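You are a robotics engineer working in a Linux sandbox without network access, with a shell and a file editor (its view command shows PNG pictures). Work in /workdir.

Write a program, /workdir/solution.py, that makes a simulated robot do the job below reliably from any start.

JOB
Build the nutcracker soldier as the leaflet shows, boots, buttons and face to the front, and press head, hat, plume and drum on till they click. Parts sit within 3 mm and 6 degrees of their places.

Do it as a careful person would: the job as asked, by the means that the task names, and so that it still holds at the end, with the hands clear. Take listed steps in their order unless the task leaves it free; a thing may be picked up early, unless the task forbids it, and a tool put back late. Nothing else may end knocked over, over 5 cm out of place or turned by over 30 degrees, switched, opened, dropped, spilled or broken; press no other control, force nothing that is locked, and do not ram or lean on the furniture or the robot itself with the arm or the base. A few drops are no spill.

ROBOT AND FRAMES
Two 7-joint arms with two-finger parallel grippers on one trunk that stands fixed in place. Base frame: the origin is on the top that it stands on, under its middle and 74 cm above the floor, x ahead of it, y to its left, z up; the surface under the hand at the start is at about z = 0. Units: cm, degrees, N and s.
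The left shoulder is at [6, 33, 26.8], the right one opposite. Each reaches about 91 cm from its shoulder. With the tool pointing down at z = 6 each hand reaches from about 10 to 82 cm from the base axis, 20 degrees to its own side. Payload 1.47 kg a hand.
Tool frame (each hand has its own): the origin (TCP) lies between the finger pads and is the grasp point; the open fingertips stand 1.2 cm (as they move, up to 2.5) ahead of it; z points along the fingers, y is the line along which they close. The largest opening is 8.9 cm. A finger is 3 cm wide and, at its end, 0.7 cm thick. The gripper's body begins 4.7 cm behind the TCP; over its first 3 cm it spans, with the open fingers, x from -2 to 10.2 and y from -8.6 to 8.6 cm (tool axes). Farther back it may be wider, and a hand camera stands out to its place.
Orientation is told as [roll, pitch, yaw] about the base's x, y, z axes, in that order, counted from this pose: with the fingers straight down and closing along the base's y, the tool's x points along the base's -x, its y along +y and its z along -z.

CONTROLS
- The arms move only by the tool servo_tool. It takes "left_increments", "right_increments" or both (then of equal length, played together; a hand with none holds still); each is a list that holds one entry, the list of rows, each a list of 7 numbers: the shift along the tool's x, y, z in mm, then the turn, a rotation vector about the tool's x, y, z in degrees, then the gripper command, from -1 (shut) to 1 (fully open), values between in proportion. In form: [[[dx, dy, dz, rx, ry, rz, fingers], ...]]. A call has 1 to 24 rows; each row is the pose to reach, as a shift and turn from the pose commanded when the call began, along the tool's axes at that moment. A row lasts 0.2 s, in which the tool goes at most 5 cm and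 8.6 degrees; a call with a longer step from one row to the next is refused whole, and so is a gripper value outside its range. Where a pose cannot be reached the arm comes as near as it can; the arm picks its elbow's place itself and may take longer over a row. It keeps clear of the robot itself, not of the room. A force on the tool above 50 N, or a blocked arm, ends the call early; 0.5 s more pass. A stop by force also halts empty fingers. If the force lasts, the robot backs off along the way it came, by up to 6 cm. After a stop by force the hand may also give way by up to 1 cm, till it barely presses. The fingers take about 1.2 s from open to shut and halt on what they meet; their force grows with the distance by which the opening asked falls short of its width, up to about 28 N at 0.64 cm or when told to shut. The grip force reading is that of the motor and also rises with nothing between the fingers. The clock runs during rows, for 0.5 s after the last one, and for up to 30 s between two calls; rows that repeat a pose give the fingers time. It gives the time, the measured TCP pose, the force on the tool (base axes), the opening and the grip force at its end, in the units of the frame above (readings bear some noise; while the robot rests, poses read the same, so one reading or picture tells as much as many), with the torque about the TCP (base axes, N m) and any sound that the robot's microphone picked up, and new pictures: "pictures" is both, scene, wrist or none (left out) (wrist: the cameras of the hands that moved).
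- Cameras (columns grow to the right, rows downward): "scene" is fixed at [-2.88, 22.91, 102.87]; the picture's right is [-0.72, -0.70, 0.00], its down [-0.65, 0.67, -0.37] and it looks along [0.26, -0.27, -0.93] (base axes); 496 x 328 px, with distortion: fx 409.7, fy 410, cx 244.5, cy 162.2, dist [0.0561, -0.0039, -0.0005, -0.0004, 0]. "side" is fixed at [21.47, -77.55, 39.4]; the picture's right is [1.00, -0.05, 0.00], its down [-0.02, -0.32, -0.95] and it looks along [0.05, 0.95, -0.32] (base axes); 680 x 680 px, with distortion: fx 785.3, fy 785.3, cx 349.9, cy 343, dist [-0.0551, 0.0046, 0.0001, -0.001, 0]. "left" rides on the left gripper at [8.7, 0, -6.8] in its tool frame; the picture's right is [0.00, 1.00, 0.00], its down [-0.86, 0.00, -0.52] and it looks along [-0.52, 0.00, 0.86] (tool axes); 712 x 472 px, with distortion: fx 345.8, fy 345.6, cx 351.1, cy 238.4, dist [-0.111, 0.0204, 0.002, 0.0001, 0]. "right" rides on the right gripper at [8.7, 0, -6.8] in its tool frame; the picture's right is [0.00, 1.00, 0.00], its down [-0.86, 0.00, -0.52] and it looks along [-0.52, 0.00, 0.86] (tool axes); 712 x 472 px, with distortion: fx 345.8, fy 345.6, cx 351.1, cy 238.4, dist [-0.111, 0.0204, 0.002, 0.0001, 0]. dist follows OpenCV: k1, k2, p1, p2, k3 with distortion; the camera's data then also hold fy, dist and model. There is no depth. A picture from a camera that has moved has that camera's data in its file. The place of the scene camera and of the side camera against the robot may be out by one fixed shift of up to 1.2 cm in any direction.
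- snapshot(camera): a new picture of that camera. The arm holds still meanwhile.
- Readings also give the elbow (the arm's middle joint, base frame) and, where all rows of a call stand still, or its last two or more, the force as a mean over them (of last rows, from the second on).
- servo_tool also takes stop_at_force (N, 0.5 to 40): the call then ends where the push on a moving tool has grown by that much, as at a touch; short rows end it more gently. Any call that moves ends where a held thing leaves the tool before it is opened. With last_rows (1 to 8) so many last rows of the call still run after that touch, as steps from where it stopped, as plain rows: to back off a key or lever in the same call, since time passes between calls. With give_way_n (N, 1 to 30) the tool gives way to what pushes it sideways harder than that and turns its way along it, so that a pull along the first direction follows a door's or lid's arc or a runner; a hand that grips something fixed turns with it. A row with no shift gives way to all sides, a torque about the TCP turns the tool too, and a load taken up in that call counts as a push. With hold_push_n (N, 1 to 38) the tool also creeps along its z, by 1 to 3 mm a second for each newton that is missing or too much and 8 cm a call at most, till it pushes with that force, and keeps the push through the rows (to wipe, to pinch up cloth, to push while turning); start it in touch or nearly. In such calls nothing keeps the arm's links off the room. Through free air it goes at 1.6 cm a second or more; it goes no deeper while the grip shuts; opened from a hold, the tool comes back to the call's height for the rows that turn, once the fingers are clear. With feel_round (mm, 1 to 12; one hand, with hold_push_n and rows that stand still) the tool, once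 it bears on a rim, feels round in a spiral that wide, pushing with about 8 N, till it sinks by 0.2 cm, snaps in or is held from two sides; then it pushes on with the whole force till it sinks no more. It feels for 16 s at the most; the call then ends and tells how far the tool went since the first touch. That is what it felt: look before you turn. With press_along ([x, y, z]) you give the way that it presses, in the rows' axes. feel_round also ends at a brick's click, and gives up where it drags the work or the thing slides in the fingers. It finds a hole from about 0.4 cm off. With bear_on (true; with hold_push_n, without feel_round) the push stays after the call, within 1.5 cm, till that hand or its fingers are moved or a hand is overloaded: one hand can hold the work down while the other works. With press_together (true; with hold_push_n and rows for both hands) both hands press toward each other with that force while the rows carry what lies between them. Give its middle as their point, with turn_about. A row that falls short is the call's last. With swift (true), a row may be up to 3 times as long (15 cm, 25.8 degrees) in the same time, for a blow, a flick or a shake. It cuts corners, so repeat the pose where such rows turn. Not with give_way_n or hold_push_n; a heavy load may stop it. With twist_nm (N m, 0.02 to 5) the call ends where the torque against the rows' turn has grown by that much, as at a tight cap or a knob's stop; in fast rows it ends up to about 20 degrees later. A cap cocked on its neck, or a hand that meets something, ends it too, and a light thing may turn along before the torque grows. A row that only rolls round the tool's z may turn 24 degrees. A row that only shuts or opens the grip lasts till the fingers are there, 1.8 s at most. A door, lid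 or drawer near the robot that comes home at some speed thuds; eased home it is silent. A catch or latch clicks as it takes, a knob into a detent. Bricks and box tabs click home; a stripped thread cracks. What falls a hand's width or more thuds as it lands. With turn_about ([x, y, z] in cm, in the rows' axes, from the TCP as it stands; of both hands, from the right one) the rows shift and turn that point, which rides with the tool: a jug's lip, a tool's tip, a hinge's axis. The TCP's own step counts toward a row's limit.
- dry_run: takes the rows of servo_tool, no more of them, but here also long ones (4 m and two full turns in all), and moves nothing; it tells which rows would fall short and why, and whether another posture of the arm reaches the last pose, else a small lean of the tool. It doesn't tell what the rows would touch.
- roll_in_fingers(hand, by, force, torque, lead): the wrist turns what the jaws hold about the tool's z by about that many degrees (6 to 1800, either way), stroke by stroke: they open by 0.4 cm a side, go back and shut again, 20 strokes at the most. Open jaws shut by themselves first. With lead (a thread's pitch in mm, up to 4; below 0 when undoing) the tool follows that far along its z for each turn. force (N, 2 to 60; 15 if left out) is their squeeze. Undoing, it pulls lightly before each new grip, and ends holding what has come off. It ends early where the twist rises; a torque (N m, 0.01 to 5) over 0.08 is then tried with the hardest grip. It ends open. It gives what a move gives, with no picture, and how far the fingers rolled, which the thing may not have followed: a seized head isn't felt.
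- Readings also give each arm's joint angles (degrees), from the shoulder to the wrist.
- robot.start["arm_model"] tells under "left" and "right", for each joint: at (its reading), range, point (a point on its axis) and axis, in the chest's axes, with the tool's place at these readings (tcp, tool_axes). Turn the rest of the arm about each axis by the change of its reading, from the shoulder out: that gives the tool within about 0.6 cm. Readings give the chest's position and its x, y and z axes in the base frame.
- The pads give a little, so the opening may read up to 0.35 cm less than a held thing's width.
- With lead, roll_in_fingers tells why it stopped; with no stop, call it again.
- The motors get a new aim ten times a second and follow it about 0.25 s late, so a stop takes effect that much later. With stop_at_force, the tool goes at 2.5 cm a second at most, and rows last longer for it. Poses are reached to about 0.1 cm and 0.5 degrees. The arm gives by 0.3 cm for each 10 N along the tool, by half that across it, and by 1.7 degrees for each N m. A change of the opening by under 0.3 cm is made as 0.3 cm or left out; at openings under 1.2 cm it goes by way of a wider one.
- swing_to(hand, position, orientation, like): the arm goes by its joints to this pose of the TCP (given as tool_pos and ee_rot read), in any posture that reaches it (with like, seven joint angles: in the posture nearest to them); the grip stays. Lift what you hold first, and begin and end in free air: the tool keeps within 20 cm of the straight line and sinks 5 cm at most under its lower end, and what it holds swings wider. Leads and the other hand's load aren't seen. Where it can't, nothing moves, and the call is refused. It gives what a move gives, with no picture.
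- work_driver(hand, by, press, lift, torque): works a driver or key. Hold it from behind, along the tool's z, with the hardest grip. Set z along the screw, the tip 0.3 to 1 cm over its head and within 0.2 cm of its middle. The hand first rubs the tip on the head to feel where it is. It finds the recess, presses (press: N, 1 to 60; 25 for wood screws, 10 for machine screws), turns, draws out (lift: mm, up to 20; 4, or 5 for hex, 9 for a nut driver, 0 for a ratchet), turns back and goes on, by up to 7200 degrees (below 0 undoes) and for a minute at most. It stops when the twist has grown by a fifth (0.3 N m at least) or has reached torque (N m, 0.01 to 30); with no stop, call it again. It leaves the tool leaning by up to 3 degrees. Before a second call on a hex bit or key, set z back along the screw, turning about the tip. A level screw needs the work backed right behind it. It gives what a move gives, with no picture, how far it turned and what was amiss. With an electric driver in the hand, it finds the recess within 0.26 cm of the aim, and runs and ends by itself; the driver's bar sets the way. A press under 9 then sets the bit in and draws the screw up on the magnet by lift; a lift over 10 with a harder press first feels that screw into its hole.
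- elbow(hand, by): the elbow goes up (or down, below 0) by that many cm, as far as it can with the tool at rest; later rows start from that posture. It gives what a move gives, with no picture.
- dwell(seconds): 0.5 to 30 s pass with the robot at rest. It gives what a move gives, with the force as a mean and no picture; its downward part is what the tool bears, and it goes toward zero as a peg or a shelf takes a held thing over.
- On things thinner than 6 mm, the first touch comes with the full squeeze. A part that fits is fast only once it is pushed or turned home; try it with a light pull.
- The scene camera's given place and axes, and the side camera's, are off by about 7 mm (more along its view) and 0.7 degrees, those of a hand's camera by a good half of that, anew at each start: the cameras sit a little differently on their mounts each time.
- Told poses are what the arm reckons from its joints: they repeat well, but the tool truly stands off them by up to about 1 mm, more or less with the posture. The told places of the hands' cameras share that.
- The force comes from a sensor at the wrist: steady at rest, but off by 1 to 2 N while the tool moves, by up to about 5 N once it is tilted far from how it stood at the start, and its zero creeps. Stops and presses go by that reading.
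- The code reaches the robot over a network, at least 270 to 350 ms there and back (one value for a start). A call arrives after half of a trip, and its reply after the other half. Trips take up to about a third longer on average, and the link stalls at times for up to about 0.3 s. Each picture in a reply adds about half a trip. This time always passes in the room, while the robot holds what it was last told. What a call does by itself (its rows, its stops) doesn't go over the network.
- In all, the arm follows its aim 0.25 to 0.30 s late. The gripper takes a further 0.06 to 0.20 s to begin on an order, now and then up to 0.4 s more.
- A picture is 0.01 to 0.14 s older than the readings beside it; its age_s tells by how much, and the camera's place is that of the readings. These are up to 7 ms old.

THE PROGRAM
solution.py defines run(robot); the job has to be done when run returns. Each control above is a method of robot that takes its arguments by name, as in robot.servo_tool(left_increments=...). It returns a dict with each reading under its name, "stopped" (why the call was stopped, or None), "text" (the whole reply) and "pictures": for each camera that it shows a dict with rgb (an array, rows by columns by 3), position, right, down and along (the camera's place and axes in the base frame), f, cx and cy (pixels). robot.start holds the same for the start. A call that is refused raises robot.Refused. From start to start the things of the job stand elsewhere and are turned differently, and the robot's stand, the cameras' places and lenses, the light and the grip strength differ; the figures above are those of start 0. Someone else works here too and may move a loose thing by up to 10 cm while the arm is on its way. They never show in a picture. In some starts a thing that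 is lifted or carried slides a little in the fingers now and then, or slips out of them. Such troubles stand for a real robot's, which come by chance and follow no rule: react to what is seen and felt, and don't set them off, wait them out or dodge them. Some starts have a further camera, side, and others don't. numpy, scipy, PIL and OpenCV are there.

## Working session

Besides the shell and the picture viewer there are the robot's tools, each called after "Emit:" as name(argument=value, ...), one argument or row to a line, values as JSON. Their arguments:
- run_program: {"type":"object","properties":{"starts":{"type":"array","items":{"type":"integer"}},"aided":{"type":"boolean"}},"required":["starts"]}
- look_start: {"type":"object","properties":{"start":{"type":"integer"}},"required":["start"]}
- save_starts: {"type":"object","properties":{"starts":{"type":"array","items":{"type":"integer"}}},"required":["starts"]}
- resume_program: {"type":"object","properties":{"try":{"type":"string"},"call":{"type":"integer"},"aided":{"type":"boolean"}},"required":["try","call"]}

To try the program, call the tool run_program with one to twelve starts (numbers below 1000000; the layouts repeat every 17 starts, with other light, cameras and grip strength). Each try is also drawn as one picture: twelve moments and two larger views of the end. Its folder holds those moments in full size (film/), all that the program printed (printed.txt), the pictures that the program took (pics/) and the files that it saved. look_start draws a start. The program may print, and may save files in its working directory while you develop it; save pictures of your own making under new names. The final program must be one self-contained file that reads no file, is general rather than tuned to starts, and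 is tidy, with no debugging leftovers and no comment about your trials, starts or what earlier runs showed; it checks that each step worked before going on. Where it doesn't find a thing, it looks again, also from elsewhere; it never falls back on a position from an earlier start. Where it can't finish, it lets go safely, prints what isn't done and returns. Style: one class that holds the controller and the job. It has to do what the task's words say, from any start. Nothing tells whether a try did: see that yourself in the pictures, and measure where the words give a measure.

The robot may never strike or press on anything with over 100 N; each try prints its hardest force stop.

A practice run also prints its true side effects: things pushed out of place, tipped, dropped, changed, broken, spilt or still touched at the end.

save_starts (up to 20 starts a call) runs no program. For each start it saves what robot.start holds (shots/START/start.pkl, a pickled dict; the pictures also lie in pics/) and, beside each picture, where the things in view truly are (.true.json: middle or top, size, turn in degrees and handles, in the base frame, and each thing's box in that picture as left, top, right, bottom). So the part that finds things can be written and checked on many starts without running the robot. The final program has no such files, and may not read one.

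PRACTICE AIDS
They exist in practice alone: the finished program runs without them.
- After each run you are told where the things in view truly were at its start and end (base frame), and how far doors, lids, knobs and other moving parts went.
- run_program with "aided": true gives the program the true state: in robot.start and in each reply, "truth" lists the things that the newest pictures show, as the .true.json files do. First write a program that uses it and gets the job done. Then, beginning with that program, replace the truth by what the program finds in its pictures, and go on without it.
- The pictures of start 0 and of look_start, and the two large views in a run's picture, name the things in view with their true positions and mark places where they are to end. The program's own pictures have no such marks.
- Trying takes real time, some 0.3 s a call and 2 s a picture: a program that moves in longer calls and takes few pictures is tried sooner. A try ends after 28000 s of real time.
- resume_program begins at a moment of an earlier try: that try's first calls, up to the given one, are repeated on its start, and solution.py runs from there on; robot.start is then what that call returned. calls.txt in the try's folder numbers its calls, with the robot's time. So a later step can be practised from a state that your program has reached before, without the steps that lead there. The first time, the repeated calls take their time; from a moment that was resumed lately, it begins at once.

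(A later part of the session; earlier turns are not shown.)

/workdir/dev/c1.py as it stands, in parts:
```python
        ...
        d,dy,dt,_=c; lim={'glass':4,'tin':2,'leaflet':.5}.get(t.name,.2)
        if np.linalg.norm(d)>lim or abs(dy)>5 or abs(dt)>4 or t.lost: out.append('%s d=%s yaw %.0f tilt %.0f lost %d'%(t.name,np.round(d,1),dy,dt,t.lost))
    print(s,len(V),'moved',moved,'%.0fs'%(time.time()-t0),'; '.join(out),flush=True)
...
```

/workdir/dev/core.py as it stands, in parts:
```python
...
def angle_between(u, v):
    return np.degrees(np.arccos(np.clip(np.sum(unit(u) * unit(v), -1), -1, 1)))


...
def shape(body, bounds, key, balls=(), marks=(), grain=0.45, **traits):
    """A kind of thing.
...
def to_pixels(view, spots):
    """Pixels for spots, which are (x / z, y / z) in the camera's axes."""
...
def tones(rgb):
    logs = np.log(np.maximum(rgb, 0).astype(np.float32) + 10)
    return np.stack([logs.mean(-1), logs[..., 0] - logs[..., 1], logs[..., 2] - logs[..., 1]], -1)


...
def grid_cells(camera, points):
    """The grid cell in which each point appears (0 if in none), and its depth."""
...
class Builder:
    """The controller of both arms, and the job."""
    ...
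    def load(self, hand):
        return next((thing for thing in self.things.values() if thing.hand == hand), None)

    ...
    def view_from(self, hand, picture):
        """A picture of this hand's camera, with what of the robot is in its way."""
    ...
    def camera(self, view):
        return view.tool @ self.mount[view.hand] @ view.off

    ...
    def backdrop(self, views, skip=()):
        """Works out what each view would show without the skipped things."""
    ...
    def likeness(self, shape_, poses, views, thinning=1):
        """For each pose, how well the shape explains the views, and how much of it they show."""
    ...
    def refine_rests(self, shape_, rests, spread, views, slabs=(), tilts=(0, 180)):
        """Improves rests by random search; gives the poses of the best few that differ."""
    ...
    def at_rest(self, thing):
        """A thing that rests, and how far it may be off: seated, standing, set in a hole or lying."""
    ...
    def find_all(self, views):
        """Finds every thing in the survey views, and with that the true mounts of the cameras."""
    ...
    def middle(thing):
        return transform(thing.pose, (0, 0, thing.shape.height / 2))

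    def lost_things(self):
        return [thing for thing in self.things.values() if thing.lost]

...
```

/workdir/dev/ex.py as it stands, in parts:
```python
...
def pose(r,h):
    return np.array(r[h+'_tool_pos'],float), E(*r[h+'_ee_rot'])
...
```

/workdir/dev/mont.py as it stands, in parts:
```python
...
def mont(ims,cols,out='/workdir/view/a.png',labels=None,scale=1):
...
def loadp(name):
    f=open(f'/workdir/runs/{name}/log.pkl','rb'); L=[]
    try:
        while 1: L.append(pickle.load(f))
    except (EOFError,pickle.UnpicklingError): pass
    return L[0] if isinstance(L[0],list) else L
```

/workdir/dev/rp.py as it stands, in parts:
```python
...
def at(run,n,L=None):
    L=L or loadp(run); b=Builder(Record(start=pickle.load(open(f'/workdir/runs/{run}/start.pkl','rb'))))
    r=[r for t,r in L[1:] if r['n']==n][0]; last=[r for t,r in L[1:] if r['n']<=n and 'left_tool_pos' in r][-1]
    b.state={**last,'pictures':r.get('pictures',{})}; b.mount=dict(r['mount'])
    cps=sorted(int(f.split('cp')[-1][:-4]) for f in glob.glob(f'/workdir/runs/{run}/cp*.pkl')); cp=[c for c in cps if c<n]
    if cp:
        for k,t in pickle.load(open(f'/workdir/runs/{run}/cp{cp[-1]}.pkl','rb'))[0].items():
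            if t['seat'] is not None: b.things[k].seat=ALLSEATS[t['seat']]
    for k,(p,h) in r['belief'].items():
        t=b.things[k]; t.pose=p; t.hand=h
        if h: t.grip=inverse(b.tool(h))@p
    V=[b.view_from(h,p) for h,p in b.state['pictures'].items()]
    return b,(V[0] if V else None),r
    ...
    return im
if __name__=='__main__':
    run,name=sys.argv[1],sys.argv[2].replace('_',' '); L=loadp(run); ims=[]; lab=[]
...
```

View /workdir/view/b.png

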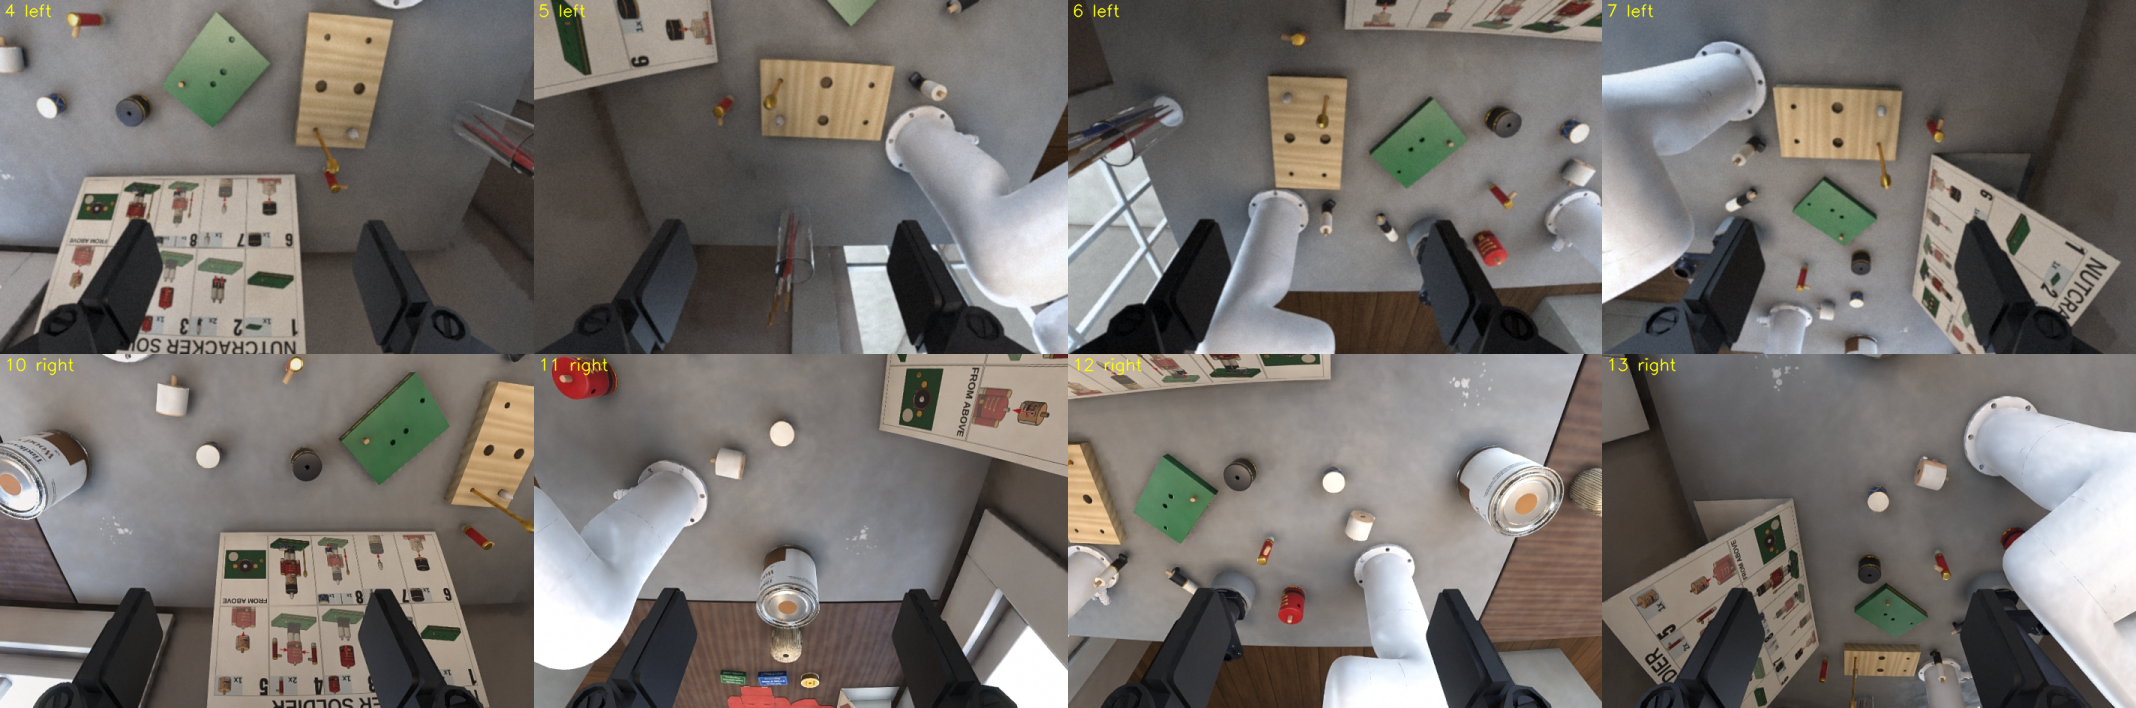

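View /workdir/view/a.png

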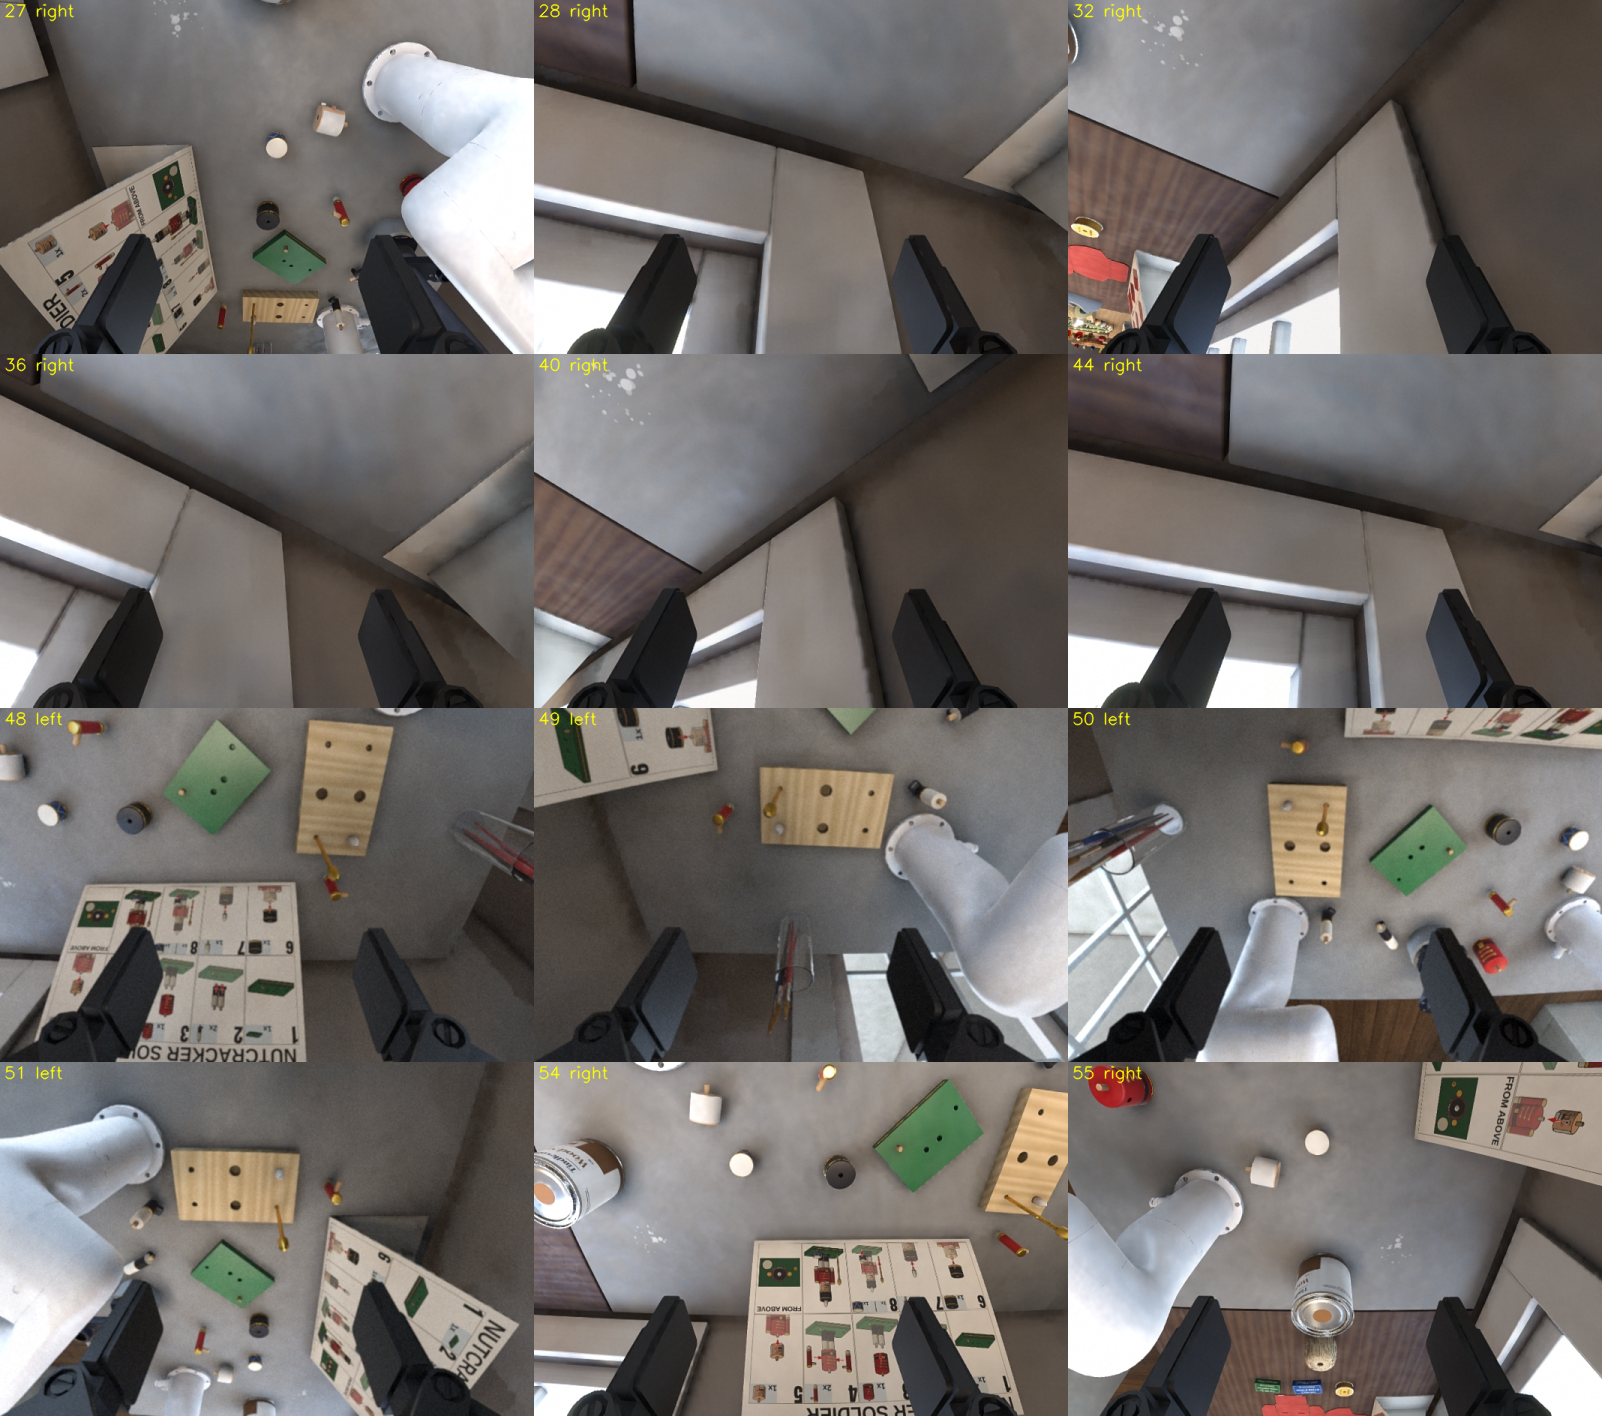

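```bash
cd /workdir/dev; sed -n 1,110p p0b_shapes.py; sed -n 20,32p p0_head.py
```

```text
# --------------------------------------------------------------------------- the things

def rounded(radius, z, bend):
    """The profile of a rounded end at z; the bend is below 0 at a lower end."""
    return [(radius - abs(bend) * (1 - np.cos(angle)), z - bend * (1 - np.sin(angle)))
            for angle in np.radians([0, 30, 60, 90])]


def peg(root, end, radius=0.4, chamfer=0.1, at=np.eye(4)):
    profile = [(radius, root), (radius, end - np.sign(end - root) * chamfer), (radius - chamfer, end)]
    return lathe(profile, SKIN, at, sides=16)


def bore(x, y, z, radius):
    return rod(z - 0.1, z + 0.003, radius, HOLE, shift(x, y), sides=16)


def dot(radius, degrees, z, size, paint):
    """A round mark on a cylinder, so many degrees from its front."""
    ring = np.arange(12) * np.pi / 6
    angles = np.radians(degrees) + size * np.cos(ring) / radius
    return solid(np.column_stack([radius * np.sin(angles), -radius * np.cos(angles),
                                  z + size * np.sin(ring)]), paint)


def bound(z0, z1, radius, at=np.eye(4)):
    return rod(z0, z1, radius, at=at, sides=16)


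DIRECTIONS = unit([step for step in product(range(-3, 4), repeat=3) if max(np.abs(step)) == 3]).astype(np.float32)


def exposed(solids, points):
    """From which of the directions (d, n) no solid hides the points."""
    hidden = np.zeros((len(DIRECTIONS), len(points)), bool)
    for one in solids:
        outside = (points @ one.planes[:, :3].T + one.planes[:, 3]).astype(np.float32)
        for row, rate in zip(hidden, DIRECTIONS @ one.planes[:, :3].T + 1e-5):
            crossing = -outside / rate
            row |= crossing[:, rate < 0].max(1, initial=0) < crossing[:, rate > 0].min(1)
    return ~hidden


def sampled(solids, whole, grain):
    """Points about a grain apart on the bare surface of some solids of a whole."""
    random = np.random.default_rng(0)
    surface = []
    for one in solids:
        areas = np.linalg.norm(np.cross(*(one.triangles[:, 1:] - one.triangles[:, :1]).swapaxes(0, 1)), axis=1) / 2
        face = np.searchsorted(np.cumsum(areas), np.arange(grain ** 2 / 2, areas.sum(), grain ** 2))
        points = np.einsum("ni,nij->nj", random.dirichlet([1, 1, 1], len(face)), one.triangles[face])
        bare = (distance_to(whole, points + 0.03 * one.normals[face]) > 0.028) & (one.paint != ANY)
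        surface.append(np.column_stack([points, one.normals[face], np.full(len(face), one.paint)])[bare])
    surface = np.vstack(surface)
    return Record(grain=grain, points=surface[:, :3], normals=surface[:, 3:6], paints=surface[:, 6].astype(int),
                  exposed=exposed(whole, surface[:, :3] + 0.08 * surface[:, 3:6]))


def shape(body, bounds, key, balls=(), marks=(), grain=0.45, **traits):
    """A kind of thing.

    body: how it looks. marks: what on the body shows which way it is turned. bounds: the room it
    takes. key: a paint and the height on its axis where that paint stands out. balls: (x, y, z,
    radius) that cover it while it is carried.
    """
    solids = [*body, *marks]
    corners = np.vstack([one.points for one in solids])
    traits = {"turns_freely": False, "tilts": None, "width": 0.0, "front": (Z, 180), "joint": 1.0,
              "play": (0.04, 0.04, 0.3, 1.0, 1.0, 10.0), **traits}
    return Record(solids=solids, body=body, marks=marks and sampled(marks, solids, 0.12), bounds=bounds, key=key,
                  balls=np.array(balls), corners=corners[ConvexHull(corners).vertices], height=corners[:, 2].max(),
                  **vars(sampled(solids, solids, grain)), **traits)


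def column(z0, z1, radius):
    count = 1 + int(np.ceil((z1 - z0) / radius))
    return [(0, 0, z, 1.1 * radius) for z in np.linspace(z0, z1, count)]


def drum_balls(z0, z1, radius):
    return [((radius - 0.7) * np.cos(angle), (radius - 0.7) * np.sin(angle), z, 0.85)
            for angle in np.arange(12) * np.pi / 6 for z in np.linspace(z0 + 0.7, z1 - 0.7, 3)]


PLINTH_TOP, RACK_TOP = 1.8, 2.4
ARM_PEG = shift(z=6.0) @ turn(Y, -90)
BOARD = shift(0, -9.65, 0) @ turn(X, -30)

# tilts: the range in which a thing may lie. width and shaft: the diameter and the stretch of
# the axis where it can be gripped. holds: the heights at which the pads are tried. front: where
# the marks face that show its turn, and up to what angle from there they are easily seen. joint
# and play: the height of its joint, and how far it can be off there along and about its axes.
SHAPES = {
    "leaflet": shape(
        [block((-21, 21), (0, 0.3), (0.3, 30.5), ANY, BOARD)] + [
            block(across, (-0.02, 0.1), up, paint, BOARD) for across, up, paint in (
                ((12.5, 19.7), (4.1, 9.5), GREEN), ((5, 11), (2.2, 3.6), GREEN), ((-19, -13), (18.6, 20.4), GREEN),
                ((6.5, 9.7), (6.6, 9.1), RED), ((-0.8, 1.2), (21.4, 23.6), RED), ((7.2, 9), (10.7, 12.3), BLACK),
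                ((-17.4, -15.1), (6.2, 8.4), BLACK), ((-14.7, -12.6), (11.8, 14), BLACK))],
        [block((-21.5, 21.5), (-0.3, 3), (0, 31), at=BOARD), block((-21, 21), (0, 12), (0, 16))],
        ([GREEN], 0.0), grain=0.7),
    "tin": shape([rod(0, 11.8, 5.4, BUSY)], [bound(0, 12.3, 6.0)], ([BUSY], 10.0), grain=1.3, turns_freely=True),
    "glass": shape([rod(2, 17, 0.9, BRUSHES), rod(17, 23, 0.9, BUSY)], [bound(0, 25, 7.0)], ([BRUSHES], 10.0),
                   grain=0.6, turns_freely=True),
    "rack": shape(
        [block((-6, 6), (-10, 10), (0, RACK_TOP), WOOD)]
        + [bore(x, y, RACK_TOP, radius) for x in (-3, 3) for y, radius in ((-7, 0.43), (0, 0.9))],
        [block((-6, 6), (-10, 10), (0, RACK_TOP))], ([WOOD], RACK_TOP), grain=0.9),
    "plinth": shape(
        [block((-7, 7), (-5.2, 5.2), (0, PLINTH_TOP), GREEN)],
FULL_OPENING = 8.9
TRAVEL_FLOOR = 30.0  # a hand and its load swing above this height
HAND_MARGIN = 0.7    # room wanted round the body of a hand
ARM_MARGIN = 1.5     # room wanted round the links of an arm
SELF_MARGIN = 1.6    # the robot keeps its hands about this far from its stand
MARGINAL = 20.0      # the cost of a path that is only good enough when a plan has no other
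PARKED = np.array([80.0, -6.0, -135.0, 38.0, 0.0, 135.0, 0.0])  # joints: high up on the arm's own side
TABLE_MIDDLE, TABLE_HALF = np.array([27.0, 8.0]), np.array([33.0, 48.0])

# Paints. ROOM is any dull colour, ANY is any colour at all, and the last two are patterns.
TABLE, GREEN, RED, BLUE, BLACK, WHITE, GOLD, WOOD, SKIN, HOLE, ROOM, ANY, BUSY, BRUSHES = range(14)

# A paint's colour as logarithms against the table's: lightness, red/green and blue/green.
```

```bash
cd /workdir/dev; sed -n 182,228p p0_head.py; grep -n "^def \|^[A-Z_, ]* = " p0b_shapes.py | sed -n 1,60p
```

```text
            nearest[near] = np.minimum(nearest[near], np.maximum(signed, away[near]))
        return nearest

    return in_chunks(measure, points.reshape(-1, 3), 20000).reshape(points.shape[:-1])


def cast(solids, camera, spots):
    """Depth, paint and surface normal (camera axes) of what is seen at the spots (n, 2)."""
    rays = np.column_stack([spots, np.ones(len(spots))]).astype(np.float32)
    lengths = np.linalg.norm(rays, axis=1)
    rise = rays @ camera[2, :3]
    depth = -camera[2, 3] / np.minimum(rise, -1e-3)
    on_table = np.abs(transform(camera, rays * depth[:, None])[:, :2] - TABLE_MIDDLE) < TABLE_HALF
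    paint = np.where(on_table.all(1), TABLE, ROOM)
    normal = np.tile(camera[2, :3], (len(rays), 1))
    into_camera = inverse(camera)
    for one in solids:
        pose = into_camera @ one.pose
        centre = transform(pose, one.centre)
        near = np.flatnonzero(np.maximum(rays @ centre / lengths, 0) ** 2 > centre @ centre - one.reach ** 2)
        if not len(near):
            continue
        facing = (one.planes[:, :3] @ pose[:3, :3].T).astype(np.float32)
        offset = one.planes[:, 3] - facing @ pose[:3, 3].astype(np.float32)
        nearness = (facing / -np.where(np.abs(offset) < 1e-5, 1e-5, offset)[:, None]) @ rays[near].T
        front = offset > 0
        if not front.any() or front.all():
            continue
        enter = nearness[front].min(0)
        hit = (enter > nearness[~front].max(0)) & (enter * depth[near] > 1)
        depth[near[hit]], paint[near[hit]] = 1 / enter[hit], one.paint
        normal[near[hit]] = facing[front][nearness[front][:, hit].argmin(0)]
    return depth, paint, normal


def outline(one, eye, spacing):
    """Points along a solid's sharp edges and its silhouette from the eye, with their directions."""
    facing = one.sides @ np.append(transform(inverse(one.pose), eye), 1) > 0
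    ends = one.ends[(facing[:, 0] != facing[:, 1]) | (facing.all(1) & one.sharp)]
    lengths = np.linalg.norm(ends[:, 1] - ends[:, 0], axis=1)
    stations = np.arange(spacing / 2, lengths.sum(), spacing)
    edge = np.searchsorted(np.cumsum(lengths), stations)
    along = unit(ends[edge, 1] - ends[edge, 0])
    points = ends[edge, 1] - (np.cumsum(lengths)[edge] - stations)[:, None] * along
    return transform(one.pose, points), along @ one.pose[:3, :3].T


3:def rounded(radius, z, bend):
9:def peg(root, end, radius=0.4, chamfer=0.1, at=np.eye(4)):
14:def bore(x, y, z, radius):
18:def dot(radius, degrees, z, size, paint):
26:def bound(z0, z1, radius, at=np.eye(4)):
30:DIRECTIONS = unit([step for step in product(range(-3, 4), repeat=3) if max(np.abs(step)) == 3]).astype(np.float32)
33:def exposed(solids, points):
44:def sampled(solids, whole, grain):
59:def shape(body, bounds, key, balls=(), marks=(), grain=0.45, **traits):
75:def column(z0, z1, radius):
80:def drum_balls(z0, z1, radius):
85:PLINTH_TOP, RACK_TOP = 1.8, 2.4
86:ARM_PEG = shift(z=6.0) @ turn(Y, -90)
87:BOARD = shift(0, -9.65, 0) @ turn(X, -30)
93:SHAPES = {
175:THINGS = ("plinth", "rack", "leaflet", "tin", "staff", "plume", "coat", "hat", "drum", "head",
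177:REGIONS = {"leaflet": ((42, 74), (-14, 26)), "tin": ((18, 54), (-54, -26)), "glass": ((18, 56), (42, 74))}
178:RACK_HOLES = {"leg": (-7, RACK_TOP - 1.3), "arm": (0, 0.5), "staff": (7, 0.5), "plume": (7, RACK_TOP - 1.2)}
180:PRESS_AT = {"head": (3.8, 1.4), "hat": (3.8, 0.0), "plume": (3.6, 0.5), "drum": (2.77, 0.0)}
181:PARTS_REGION, WHOLE_TABLE = ((-6, 62), (-42, 58)), ((-12, 72), (-60, 74))
184:def seat_on(base, offset, depth, way=Z, clicks=False, any_spin=False):
190:STEPS = {
205:GAPE, NARROW_GAPE, RELEASE = 1.6, 0.7, 1.1
206:EASING = 0.25  # by so much the fingers open first, so that they guide the staff without gripping it
207:STAFF_HOLDS = ((10.5, 60), (10.5, 75), (10.5, 90), (8.5, 45), (8.5, 75))  # heights and slants that miss its knob
210:PEG_TRIES = [((0, 0, 0), 0)] * 2 + [(0.22 * turn(Z, angle)[:3, 0], 0) for angle in (0, 180, 90, 270)]
211:ARM_TRIES = [((0, 0, up), spin) for up, spin in ((0.09, 0), (0.17, 0), (0.11, 4), (0.11, -4),
215:TIPPED = [turn(Z, way) @ shift(z=0.035 * tilt) @ turn(X, tilt) @ turn(Z, -way)
217:ASKEW = {"head": TIPPED, "hat": TIPPED, "drum": TIPPED,
221:STIRRING = np.array([0.055 * min(3, row, 22 - row) * turn(Z, 35 * row)[:3, 0] for row in range(1, 23)])
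222:SLANTS = np.arange(-150, 151, 15)
223:AZIMUTHS = np.arange(0, 360, 15)
226:def grasp_choices(shape_, pose):
255:def moved_by(poses, steps):
265:ARM_SLACK = np.array([0.025] * 3 + [0.035] * 3)
266:MOUNT_SLACK = np.array([0.35, 0.35, 0.6, 0.35, 0.35, 0.35])
268:TAKEN = np.array([0.12, 0.06, 0.08, 0.6, 0.6, 5.0])
269:FIRM = np.array([0.03, 0.03, 0.03, 0.3, 0.3, 1.0])
270:SLIPPED = np.array([0.3, 0.05, 0.5, 0.6, 5.0, 6.0])
271:EDGE_WEIGHT = 1.0  # per pixel squared; neighbouring edge points share their errors
272:GRID_STEP = 1 / 190
273:GRID = np.stack(np.meshgrid(np.arange(-215, 216), np.arange(-135, 136)), -1) * GRID_STEP
276:def to_pixels(view, spots):
287:def in_picture(view, spots, border):
293:def tones(rgb):
298:def paint_costs(tone):
312:def rate_colours(view):
340:def grid_cells(camera, points):
351:def gain_at(view, paints, cells, depth):
359:def model_edges(solids, scene, view, camera):
379:def match_edges(view, edges, reach):
406:def edge_rates(view, edges, pose):
417:def twist(six):
422:def untwist(pose):
426:def spins(axis, degrees):
432:def distinct(shape_, poses, merit, count):
442:def floor_under(points, slabs):
452:def resting(shape_, rests, slabs=()):
461:def end_for_end(shape_, rests):
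```

```bash
cd /workdir/dev; sed -n 32,48p p0_head.py; sed -n 110,141p p0b_shapes.py; sed -n 276,358p p0b_shapes.py; sed -n 432,466p p0b_shapes.py; sed -n 76,100p p2_motion.py; cat p1_class.py
```

```text
# A paint's colour as logarithms against the table's: lightness, red/green and blue/green.
# Then its spread in lightness, in depth of colour and in hue.
COLOURS = np.array([[-0.03, 0.002, -0.003, 0.20, 0.04, 0.025], [-0.38, -0.45, -0.30, 0.32, 0.17, 0.05],
                    [-0.60, 0.95, 0.04, 0.34, 0.25, 0.07], [-0.65, -0.21, 0.31, 0.27, 0.16, 0.06],
                    [-0.95, 0.00, 0.035, 0.34, 0.07, 0.05], [0.33, 0.012, -0.03, 0.27, 0.045, 0.03],
                    [-0.40, 0.22, -0.68, 0.38, 0.19, 0.06], [0.10, 0.13, -0.23, 0.32, 0.05, 0.035],
                    [0.00, 0.19, -0.20, 0.36, 0.07, 0.045], [-1.20, 0.00, -0.01, 0.30, 0.30, 0.30]])


# ---------------------------------------------------------------------------- geometry

def shift(x=0.0, y=0.0, z=0.0):
    pose = np.eye(4)
    pose[:3, 3] = x, y, z
    return pose


        [block((-7, 7), (-5.2, 5.2), (0, PLINTH_TOP), GREEN)],
        [block((-7, 7), (-5.2, 5.2), (0, PLINTH_TOP)), bound(PLINTH_TOP, 3.1, 0.4, shift(4.3, -2.8))],
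        ([GREEN], PLINTH_TOP), grain=0.5,
        marks=[block((-6.6, 6.6), (-5.22, -5.1), (0.65, 1.1), GOLD), peg(PLINTH_TOP, 3.1, at=shift(4.3, -2.8)),
               bore(1.25, 0.8, PLINTH_TOP, 0.43), bore(-1.25, 0.8, PLINTH_TOP, 0.43),
               bore(-5.6, -1.2, PLINTH_TOP, 0.33)]),
    "leg": shape(
        [peg(1.3, 0), peg(8.3, 9.6), rod(1.3, 1.4, 1.05, WHITE), rod(1.31, 4.5, 1.06, BLACK),
         rod(4.5, 4.8, 1.08, GOLD), rod(4.8, 8.3, 1.05, WHITE)],
        [bound(0, 9.6, 0.4), bound(1.3, 8.3, 1.05), block((-0.9, 0.9), (-2.1, 0), (1.3, 2.4))],
        ([BLACK], 3.0), column(2.2, 7.4, 1.05) + column(0.45, 1.2, 0.4) + column(8.4, 9.15, 0.4)
        + [(x, -1.5, 1.9, 0.6) for x in (-0.4, 0.4)],
        marks=[block((-0.9, 0.9), (-2.05, -0.2), (1.35, 2.33), BLACK, rounding=0.38)],
        grain=0.3, tilts=(50, 130), width=2.1, shaft=(1.4, 8.3), holds=(7.0, 6.1, 5.2, 4.0, 2.8), front=(-Y, 100)),
    "coat": shape(
        [lathe([(2.6, 0)] + rounded(2.6, 6.4, 0.3), RED), rod(0.01, 0.33, 2.63, GOLD), rod(1.2, 2.1, 2.62, BLACK),
         peg(6.4, 7.7)],
        [bound(0, 6.4, 2.6), bound(6.4, 7.7, 0.4)], ([RED], 4.0), drum_balls(0, 6.4, 2.6) + column(6.6, 7.3, 0.4),
        marks=[block((-0.57, 0.57), (-2.67, -2.3), (1.1, 2.2), GOLD)]
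        + [dot(2.63, side * angle, z, size, paint) for side in (-1, 1) for angle, z, size, paint in
           ((90, 5.1, 0.43, HOLE), (31.5, 5.15, 0.25, GOLD), (27.2, 4.07, 0.25, GOLD), (22.7, 3.0, 0.25, GOLD))]
        + [rod(z - 0.08, z + 0.08, 2.625, GOLD, arc=(-22, 22)) for z in (3.0, 4.07, 5.15)],
        grain=0.3, tilts=(88, 92), width=5.2, shaft=(2.3, 6.1), holds=(4.6, 3.8), front=(-Y, 55),
        play=(0.1, 0.1, 0.3, 0.7, 0.7, 4.0)),
    "arm": shape(
        [lathe(rounded(0.76, 0, -0.43) + [(0.76, 1.4)], WHITE), rod(1.4, 2.1, 0.85, GOLD), rod(2.1, 6.88, 0.82, RED),
         lathe([(0.84, 6.88)] + rounded(0.84, 7.4, 0.22), GOLD)],
        [bound(0, 7.4, 0.83), bound(0, 2.46, 0.4, ARM_PEG)], ([RED], 4.5),
        column(0.8, 6.6, 0.82) + [(x, 0, 6, 0.45) for x in (-1.3, -2.05)],
        marks=[peg(0.6, 2.46, chamfer=0.17, at=ARM_PEG)],
        grain=0.25, tilts=(85, 105), width=1.65, shaft=(0.5, 7.2), holds=(5.9, 5.0, 4.1, 3.4, 2.2), front=(-X, 100),
        joint=6.0, play=(0.3, 0.03, 0.04, 5.0, 1.0, 0.5)),
def to_pixels(view, spots):
    """Pixels for spots, which are (x / z, y / z) in the camera's axes."""
    k1, k2, p1, p2, k3 = view.distortion
    x, y = spots[..., 0], spots[..., 1]
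    r = x * x + y * y
    scale = 1 + r * (k1 + r * (k2 + r * k3))
    bent = np.stack([x * scale + 2 * p1 * x * y + p2 * (r + 2 * x * x),
                     y * scale + 2 * p2 * x * y + p1 * (r + 2 * y * y)], -1)
    return (bent * view.focal + view.middle).astype(np.float32)


def in_picture(view, spots, border):
    pixels = to_pixels(view, spots)
    return ((pixels > border) & (pixels < np.array(view.rgb.shape[1::-1]) - 1 - border)
            & (np.abs(spots) < 1.25)).all(-1)


def tones(rgb):
    logs = np.log(np.maximum(rgb, 0).astype(np.float32) + 10)
    return np.stack([logs.mean(-1), logs[..., 0] - logs[..., 1], logs[..., 2] - logs[..., 1]], -1)


def paint_costs(tone):
    """How unlikely tones (..., 3) are for each paint up to ANY, along a new first axis."""
    costs = []
    for light, red, blue, *spreads in COLOURS.tolist():
        along = unit([red, blue]).tolist()
        d_red, d_blue = tone[..., 1] - red, tone[..., 2] - blue
        offsets = tone[..., 0] - light, d_red * along[0] + d_blue * along[1], d_blue * along[0] - d_red * along[1]
        square = sum((offset / spread) ** 2 for offset, spread in zip(offsets, spreads))
        costs.append(np.minimum(3.5 * np.log1p(square / 4) + float(np.log(np.prod(spreads))), 0))
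    costs.append(np.minimum.reduce([costs[paint] for paint in (TABLE, BLACK, WHITE, WOOD, SKIN)]))
    costs.append(np.minimum.reduce(costs))
    return np.array(costs, np.float32)


def rate_colours(view):
    """Fills in the cost of each paint over the grid, against the table as this picture shows it.

    What looks like the table beyond its sure part is taken for the table as well.
    """
    pixels = to_pixels(view, GRID)
    tone = tones(cv2.remap(cv2.GaussianBlur(view.rgb, (0, 0), 0.7), pixels, None, cv2.INTER_LINEAR))
    bare = (view.behind == TABLE) & (view.depth > 0)
    bare = bare if bare.sum() > 2000 else view.depth > 20
    hue = np.median(tone[bare], axis=0)[1:]
    bare &= np.abs(tone[..., 1:] - hue).sum(-1) < 0.15
    usual = np.median(tone[bare], axis=0)
    local, offset = np.zeros_like(tone[::4, ::4]), (tone - usual)[::4, ::4]
    for tolerance in (0.6, 0.3, 0.2):
        weight = bare[::4, ::4, None] * np.exp(-((offset - local)[..., :1] / tolerance) ** 2)
        local = (ndimage.gaussian_filter(weight * offset, (6, 6, 0))
                 / (ndimage.gaussian_filter(weight, (6, 6, 0)) + 0.03))
    view.table = usual + local
    costs = paint_costs(tone - cv2.resize(view.table, tone.shape[1::-1]))
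    table_too = (ndimage.uniform_filter(1.0 * (costs[TABLE] < costs[ANY] + 1), 45) > 0.55) & (view.depth > 15)
    for paints in (view.behind, view.bare[1]):
        paints[table_too & (paints == ROOM)] = TABLE
    slope = ndimage.gaussian_filter(ndimage.gaussian_gradient_magnitude(tone[..., 0], 1.0), 1.5)
    reddening = ndimage.white_tophat(ndimage.gaussian_filter(tone[..., 1], 1.0), 15)
    patterns = np.clip([np.log(slope / 0.022 + 1e-3), (reddening - 0.05) / 0.06], -1.0, 2.0)
    view.costs = np.concatenate([costs, np.take_along_axis(costs, view.behind[None], 0) - patterns]).astype(np.float16)


def grid_cells(camera, points):
    """The grid cell in which each point appears (0 if in none), and its depth."""
    seen = transform(inverse(camera).astype(np.float32), points)
    depth = np.maximum(seen[..., 2], 1)
    rows, columns = GRID.shape[:2]
    column_ = (seen[..., 0] / (depth * GRID_STEP) + columns / 2).astype(int)
    row = (seen[..., 1] / (depth * GRID_STEP) + rows / 2).astype(int)
    inside = (column_ > 0) & (column_ < columns) & (row > 0) & (row < rows) & (depth > 3)
    return np.where(inside, row * columns + column_, 0), depth


def gain_at(view, paints, cells, depth):
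    """How much better the paints explain these cells than what is known to be there."""
    costs = view.costs.reshape(len(view.costs), -1)
    gain = costs[view.behind.ravel()[cells], cells].astype(np.float32) - costs[paints, cells]
    free = view.depth.ravel()[cells] > depth - 0.4
    return np.clip(gain, -3, 3) * free, free


def distinct(shape_, poses, merit, count):
    """The indices of the best poses that differ clearly from each other."""
    marks = transform(poses, [(0, 0, 0), (0, 0, shape_.height), (0, 0 if shape_.turns_freely else -2, 0)])
    chosen, merit = [], np.array(merit, float)
    while len(chosen) < count and np.isfinite(merit).any():
        chosen.append(merit.argmax())
        merit[np.linalg.norm(marks - marks[chosen[-1]], axis=2).max(1) < 1.2] = -np.inf
    return np.array(chosen)


def floor_under(points, slabs):
    """The height of the top that lies under each point: the table's or a slab's."""
    floor = np.zeros(points.shape[:-1])
    for slab in slabs:
        size = slab.shape.bounds[0].points.max(0)
        over = (np.abs(transform(inverse(slab.pose), points)[..., :2]) < size[:2] - 0.2).all(-1)
        floor = np.maximum(floor, size[2] * over)
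    return floor


def resting(shape_, rests, slabs=()):
    """Poses on the table or the slabs for rests (n, 5): x and y of the key, heading, tilt and spin."""
    poses = spins(Z, rests[:, 2]) @ spins(X, rests[:, 3]) @ spins(Z, rests[:, 4])
    poses[:, :2, 3] = rests[:, :2] - shape_.key[1] * poses[:, :2, 2]
    points = transform(poses, np.vstack([shape_.corners, shape_.points[::12]]) if slabs else shape_.corners)
    poses[:, 2, 3] = (floor_under(points, slabs) - points[..., 2]).max(1)
    return poses


def end_for_end(shape_, rests):
    """The rests in which a part takes the same room, with its ends exchanged."""
    to_middle = (shape_.points[:, 2].mean() - shape_.key[1]) * resting(shape_, rests)[:, :2, 2]
    return np.column_stack([rests[:, :2] + 2 * to_middle, rests[:, 2] + 180, 180 - rests[:, 3], rests[:, 4]])


        joints[:, 6] = np.degrees(roll) * np.sign(arm.axis[6] @ arm.tool[:3, 2])
        joints, _ = self.solve_arm(hand, goals, joints, 14)
        return wrap(joints).reshape(-1, len(swings), 7)

    # ------------------------------------------------------------------------ planning

    def obstacles(self, skip=()):
        leaflet = self.things["leaflet"].pose
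        solids = [SIDE_WALL] + ([] if leaflet is None else placed([BACK_WALL], shift(leaflet[0, 3])))
        for thing in self.things.values():
            if thing.pose is not None and not thing.hand and thing.name not in skip:
                solids += placed(thing.shape.bounds, thing.pose)
        return solids

    def robot_balls(self, hand):
        """Balls (n, 4) that cover this arm as it stands, with its hand and load."""
        arm, load = self.arms[hand], self.load(hand)
        balls = hand_balls(self.opening(hand))
        if load:
            balls = np.vstack([balls, self.load_balls(load, load.grip)])
        return np.vstack([
            np.column_stack([self.arm_balls(hand, self.joints(hand)[None])[0], arm.radius]),
            np.column_stack([transform(self.tool(hand), balls[:, :3]), balls[:, 3]])])

    def parked_balls(self, hand):
class Builder:
    """The controller of both arms, and the job."""

    def __init__(self, robot):
        self.robot = robot
        self.state = robot.start
        self.arms = {hand: self.read_arm(hand) for hand in HANDS}
        self.asked = {hand: FULL_OPENING for hand in HANDS}
        self.aim = {hand: self.tool(hand) for hand in HANDS}
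        self.landings = {hand: 1 for hand in HANDS}
        self.mount = {hand: CAMERA_MOUNT for hand in HANDS}
        self.random = np.random.default_rng(0)
        self.snaps = 0
        self.failures = []
        self.dropped = []
        self.cramped = []
        self.things = {name: Record(name=name, kind=name.split()[-1], shape=SHAPES[name.split()[-1]], pose=None,
                                    views=[], lost=False, studied=False, hand=None, grip=None, taken=None,
                                    gape=GAPE, gripped=0.0, seat=None, clicked=False, fault=0.0, corrections=0)
                       for name in THINGS}
```

```bash
cd /workdir/dev; export OMP_NUM_THREADS=1 OPENBLAS_NUM_THREADS=1; cat > sv.py <<'E'
"""survey views of a logged run, with a fresh builder"""
from rp import *
def survey(run,lo=0,hi=16):
    L=loadp(run); b=Builder(Record(start=pickle.load(open(f'/workdir/runs/{run}/start.pkl','rb')))); V=[]; truth=[]
    b.note=lambda *a:None
    for t,r in L[1:]:
        if r['n']>hi or len(V)==8: break
        if r['n']<lo: continue
        if 'left_tool_pos' in r: b.state=r
        for h,p in r.get('pictures',{}).items(): V.append(b.view_from(h,p)); truth+=r.get('truth',[])
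    return b,V,truth
if __name__=='__main__':
    run,name=sys.argv[1],sys.argv[2].replace('_',' '); b,V,truth=survey(run)
    choose=b.choose
    def ch(t,poses,views):
        if t.name==name:
            for p in poses:
                t.pose=p; m0=b.likeness(t.shape,p[None],views); s=b.fit([b.at_rest(t)],views,(4,2))[0]; m=b.likeness(t.shape,t.pose[None],views)
                print(b.middle(t),'tilt %.0f'%angle_between(p[:3,2],Z),'merit0 %.0f merit %.0f shown %.0f share %.2f'%(m0[0][0],m[0][0],m[1][0],s),[round(b.likeness(t.shape,t.pose[None],[v])[0][0]) for v in views],[round(b.likeness(t.shape,t.pose[None],[v])[1][0]) for v in views])
        return choose(t,poses,views)
    b.choose=ch; ks=b.key_spots
    def k(*a):
        s=ks(*a)
        if a[0] is SHAPES[name.split()[-1]].key[0]: print('spots',s.tolist())
        return s
    b.key_spots=k
    b.find_all(V); print([(t.name,t.lost) for t in b.lost_things()]); print([x for x in truth if name.split()[-1] in x['name']][:3])
E
python sv.py 033_start120 head; python sv.py 033_start125 other_leg
```

```text
spots [[25.0, -10.0], [11.0, -35.5]]
spots [[24.5, -10.0], [35.0, 31.0], [35.0, 24.5], [45.5, 17.0], [11.0, -35.5], [22.0, 6.5]]
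[  7.04 -35.49   2.56] tilt 0 merit0 38 merit 38 shown 106 share 0.00 [0, 0, 0, 0, 0, 0, -1, 39] [0, 0, 0, 0, 0, 0, 30, 77]
[  6.9  -35.41   2.56] tilt 0 merit0 37 merit 37 shown 58 share 0.00 [0, 0, 0, 0, 0, 0, 4, 34] [0, 0, 0, 0, 0, 0, 17, 41]
[  7.16 -35.48   2.56] tilt 0 merit0 30 merit 30 shown 123 share 0.00 [0, 0, 0, 0, 0, 0, -6, 36] [0, 0, 0, 0, 0, 0, 42, 81]
[  7.13 -36.22   2.25] tilt 92 merit0 29 merit 31 shown 283 share 0.00 [0, 0, 0, 0, 0, 3, 19, 9] [0, 0, 0, 0, 0, 20, 86, 177]
[('head', True)]
[{'name': 'soldier head', 'centre': [25.3, -11.0, 1.9], 'size': [4.2, 4.8, 5.1], 'yaw': -147.0, 'tilt': 90, 'foot_top_z': [-1.1, 5.0]}, {'name': 'soldier head', 'centre': [25.3, -11.0, 1.9], 'size': [4.2, 4.8, 5.1], 'yaw': -147.0, 'tilt': 90, 'foot_top_z': [-1.1, 5.0]}, {'name': 'soldier head', 'centre': [25.3, -11.0, 1.9], 'size': [4.2, 4.8, 5.1], 'yaw': -147.0, 'tilt': 90, 'foot_top_z': [-1.1, 5.0]}]
spots [[9.5, 22.5], [60.0, -40.5], [60.0, -37.5], [61.5, -33.5], [4.5, 11.0], [61.5, 24.0], [59.0, 17.5], [45.5, 57.5]]
spots [[9.0, 23.0], [61.5, -40.5], [61.5, -42.0], [3.5, 10.5], [61.5, -34.5], [18.0, -25.0], [61.5, 24.0], [60.5, 16.0]]
spots [[60.0, -40.5], [60.0, -37.5], [61.5, -33.5], [4.5, 11.0], [61.5, 24.0], [59.0, 17.5], [45.5, 57.5], [42.0, -10.0]]
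spots [[61.5, -40.5], [61.5, -42.0], [3.5, 10.5], [61.5, -34.5], [18.0, -25.0], [61.5, 24.0], [60.5, 16.0], [56.5, 12.5]]
[ 60.77 -43.65   2.25] tilt 86 merit0 899 merit 892 shown 877 share 0.36 [46, 0, 0, 0, 0, 151, 0, 696] [220, 0, 0, 0, 0, 295, 0, 362]
[ 61.64 -43.26   1.13] tilt 88 merit0 830 merit 805 shown 847 share 0.40 [58, 0, 0, 0, 0, 163, 0, 584] [201, 0, 0, 0, 0, 280, 0, 366]
[ 61.26 -43.62   1.67] tilt 80 merit0 808 merit 840 shown 876 share 0.37 [62, 0, 0, 0, 0, 184, 0, 594] [228, 0, 0, 0, 0, 295, 0, 354]
[ 61.13 -43.84   1.72] tilt 96 merit0 787 merit 795 shown 824 share 0.38 [47, 0, 0, 0, 0, 141, 0, 607] [200, 0, 0, 0, 0, 274, 0, 350]
[('other leg', True)]
[{'name': 'booted leg', 'centre': [3.0, 10.1, 1.1], 'size': [2.1, 3.2, 9.6], 'yaw': -59.0, 'tilt': 100, 'foot_top_z': [-1.3, 3.5]}, {'name': 'booted leg', 'centre': [9.1, 22.6, 4.8], 'size': [2.1, 3.2, 9.6], 'yaw': 51.0, 'tilt': 0, 'foot_top_z': [0.0, 9.6]}, {'name': 'booted leg', 'centre': [3.0, 10.1, 1.1], 'size': [2.1, 3.2, 9.6], 'yaw': -59.0, 'tilt': 100, 'foot_top_z': [-1.3, 3.5]}]
```

```bash
cd /workdir/dev; export OMP_NUM_THREADS=1 OPENBLAS_NUM_THREADS=1; cat > q56.py <<'E'
from sv import *
b,V,truth=survey('033_start120'); b.find_all(V)
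for t in b.things.values(): print(t.name,b.middle(t),t.lost)
t=b.things['head']; b.backdrop(V,['head'])
P=np.array(b.refine_rests(t.shape,np.array([(25,-10.5,h,90,s) for h in range(0,360,20) for s in (0,90,180,270)],float),(0.6,.6,10,6,30),V,(),(86,94)))
for p in P:
    t.pose=p; s=b.fit([b.at_rest(t)],V,(4,2))[0]; print(b.middle(t),s,[round(b.likeness(t.shape,t.pose[None],[v])[0][0]) for v in V],[round(b.likeness(t.shape,t.pose[None],[v])[1][0]) for v in V])
ims=[]
pal=np.array([(128,128,128),(0,140,60),(220,0,0),(0,0,220),(20,20,20),(255,255,255),(220,180,0),(210,170,110),(240,150,160),(0,0,0)],'u1')
for v in V:
    c,d=grid_cells(b.camera(v),np.array([[25.3,-11,2]]))
    if not c[0]: continue
    r,cc=divmod(c[0],GRID.shape[1]); rgb=cv2.remap(v.rgb,to_pixels(v,GRID),None,cv2.INTER_LINEAR); lab=pal[v.costs[:10].argmin(0)]
    f=lambda a:cv2.resize(np.pad(a,((30,30),(30,30),(0,0)))[r:r+60,cc:cc+60],(240,240),interpolation=cv2.INTER_NEAREST)
    ims.append(np.vstack([f(rgb),f(lab)])); tone=tones(rgb)-cv2.resize(v.table,rgb.shape[1::-1]); print(rgb[r,cc],tone[r,cc],np.exp(cv2.resize(v.table,rgb.shape[1::-1])[r,cc,0])-10)
mont(ims,len(ims))
E
python q56.py
```

```text
plinth [38.66 -1.93  1.55] False
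rack [34.91 27.66  1.2 ] False
leaflet [57.68  7.2  13.1 ] False
tin [ 37.11 -43.69   5.9 ] False
staff [42.19 25.06  8.28] False
plume [41.71 30.94  3.19] False
coat [13.78  5.15  3.85] False
hat [ 40.42 -14.38   1.9 ] False
drum [ 29.6  -22.48   1.39] False
head [  7.04 -35.49   2.56] True
one leg [46.3  21.13  1.59] False
other leg [18.88 23.1   4.8 ] False
one arm [21.54  6.79  3.7 ] False
other arm [29.63 39.32  3.7 ] False
glass [38.64 53.08  9.5 ] False
[ 25.43 -10.85   2.11] 0.7576601671309192 [-241, 0, -711, -23, 400, 216, 178, 544] [599, 0, 565, 223, 461, 155, 460, 332]
[ 26.12 -11.92   2.13] 0.6598837209302325 [-252, 0, -749, -24, 257, 135, 151, 538] [607, 0, 575, 228, 460, 186, 468, 339]
[ 25.44 -10.84   2.08] 0.6200527704485488 [-239, 0, -795, -33, 227, 187, 175, 442] [613, 0, 581, 235, 455, 159, 468, 329]
[ 26.15 -11.91   2.13] 0.5722713864306784 [-250, 0, -770, -23, 88, 90, 156, 412] [603, 0, 576, 229, 456, 182, 464, 324]
[233 204 176] [-0.15  0.12 -0.13] 237.18974
[254 255 255] [ 0.04 -0.01  0.02] 243.44533
[197 161 130] [-0.3   0.18 -0.18] 219.30124
[255 255 255] [ 0.31 -0.01 -0.  ] 184.308
[238 237 239] [ 0.38 -0.01  0.02] 159.87813
[255 245 238] [ 0.45  0.02 -0.02] 153.35112
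```

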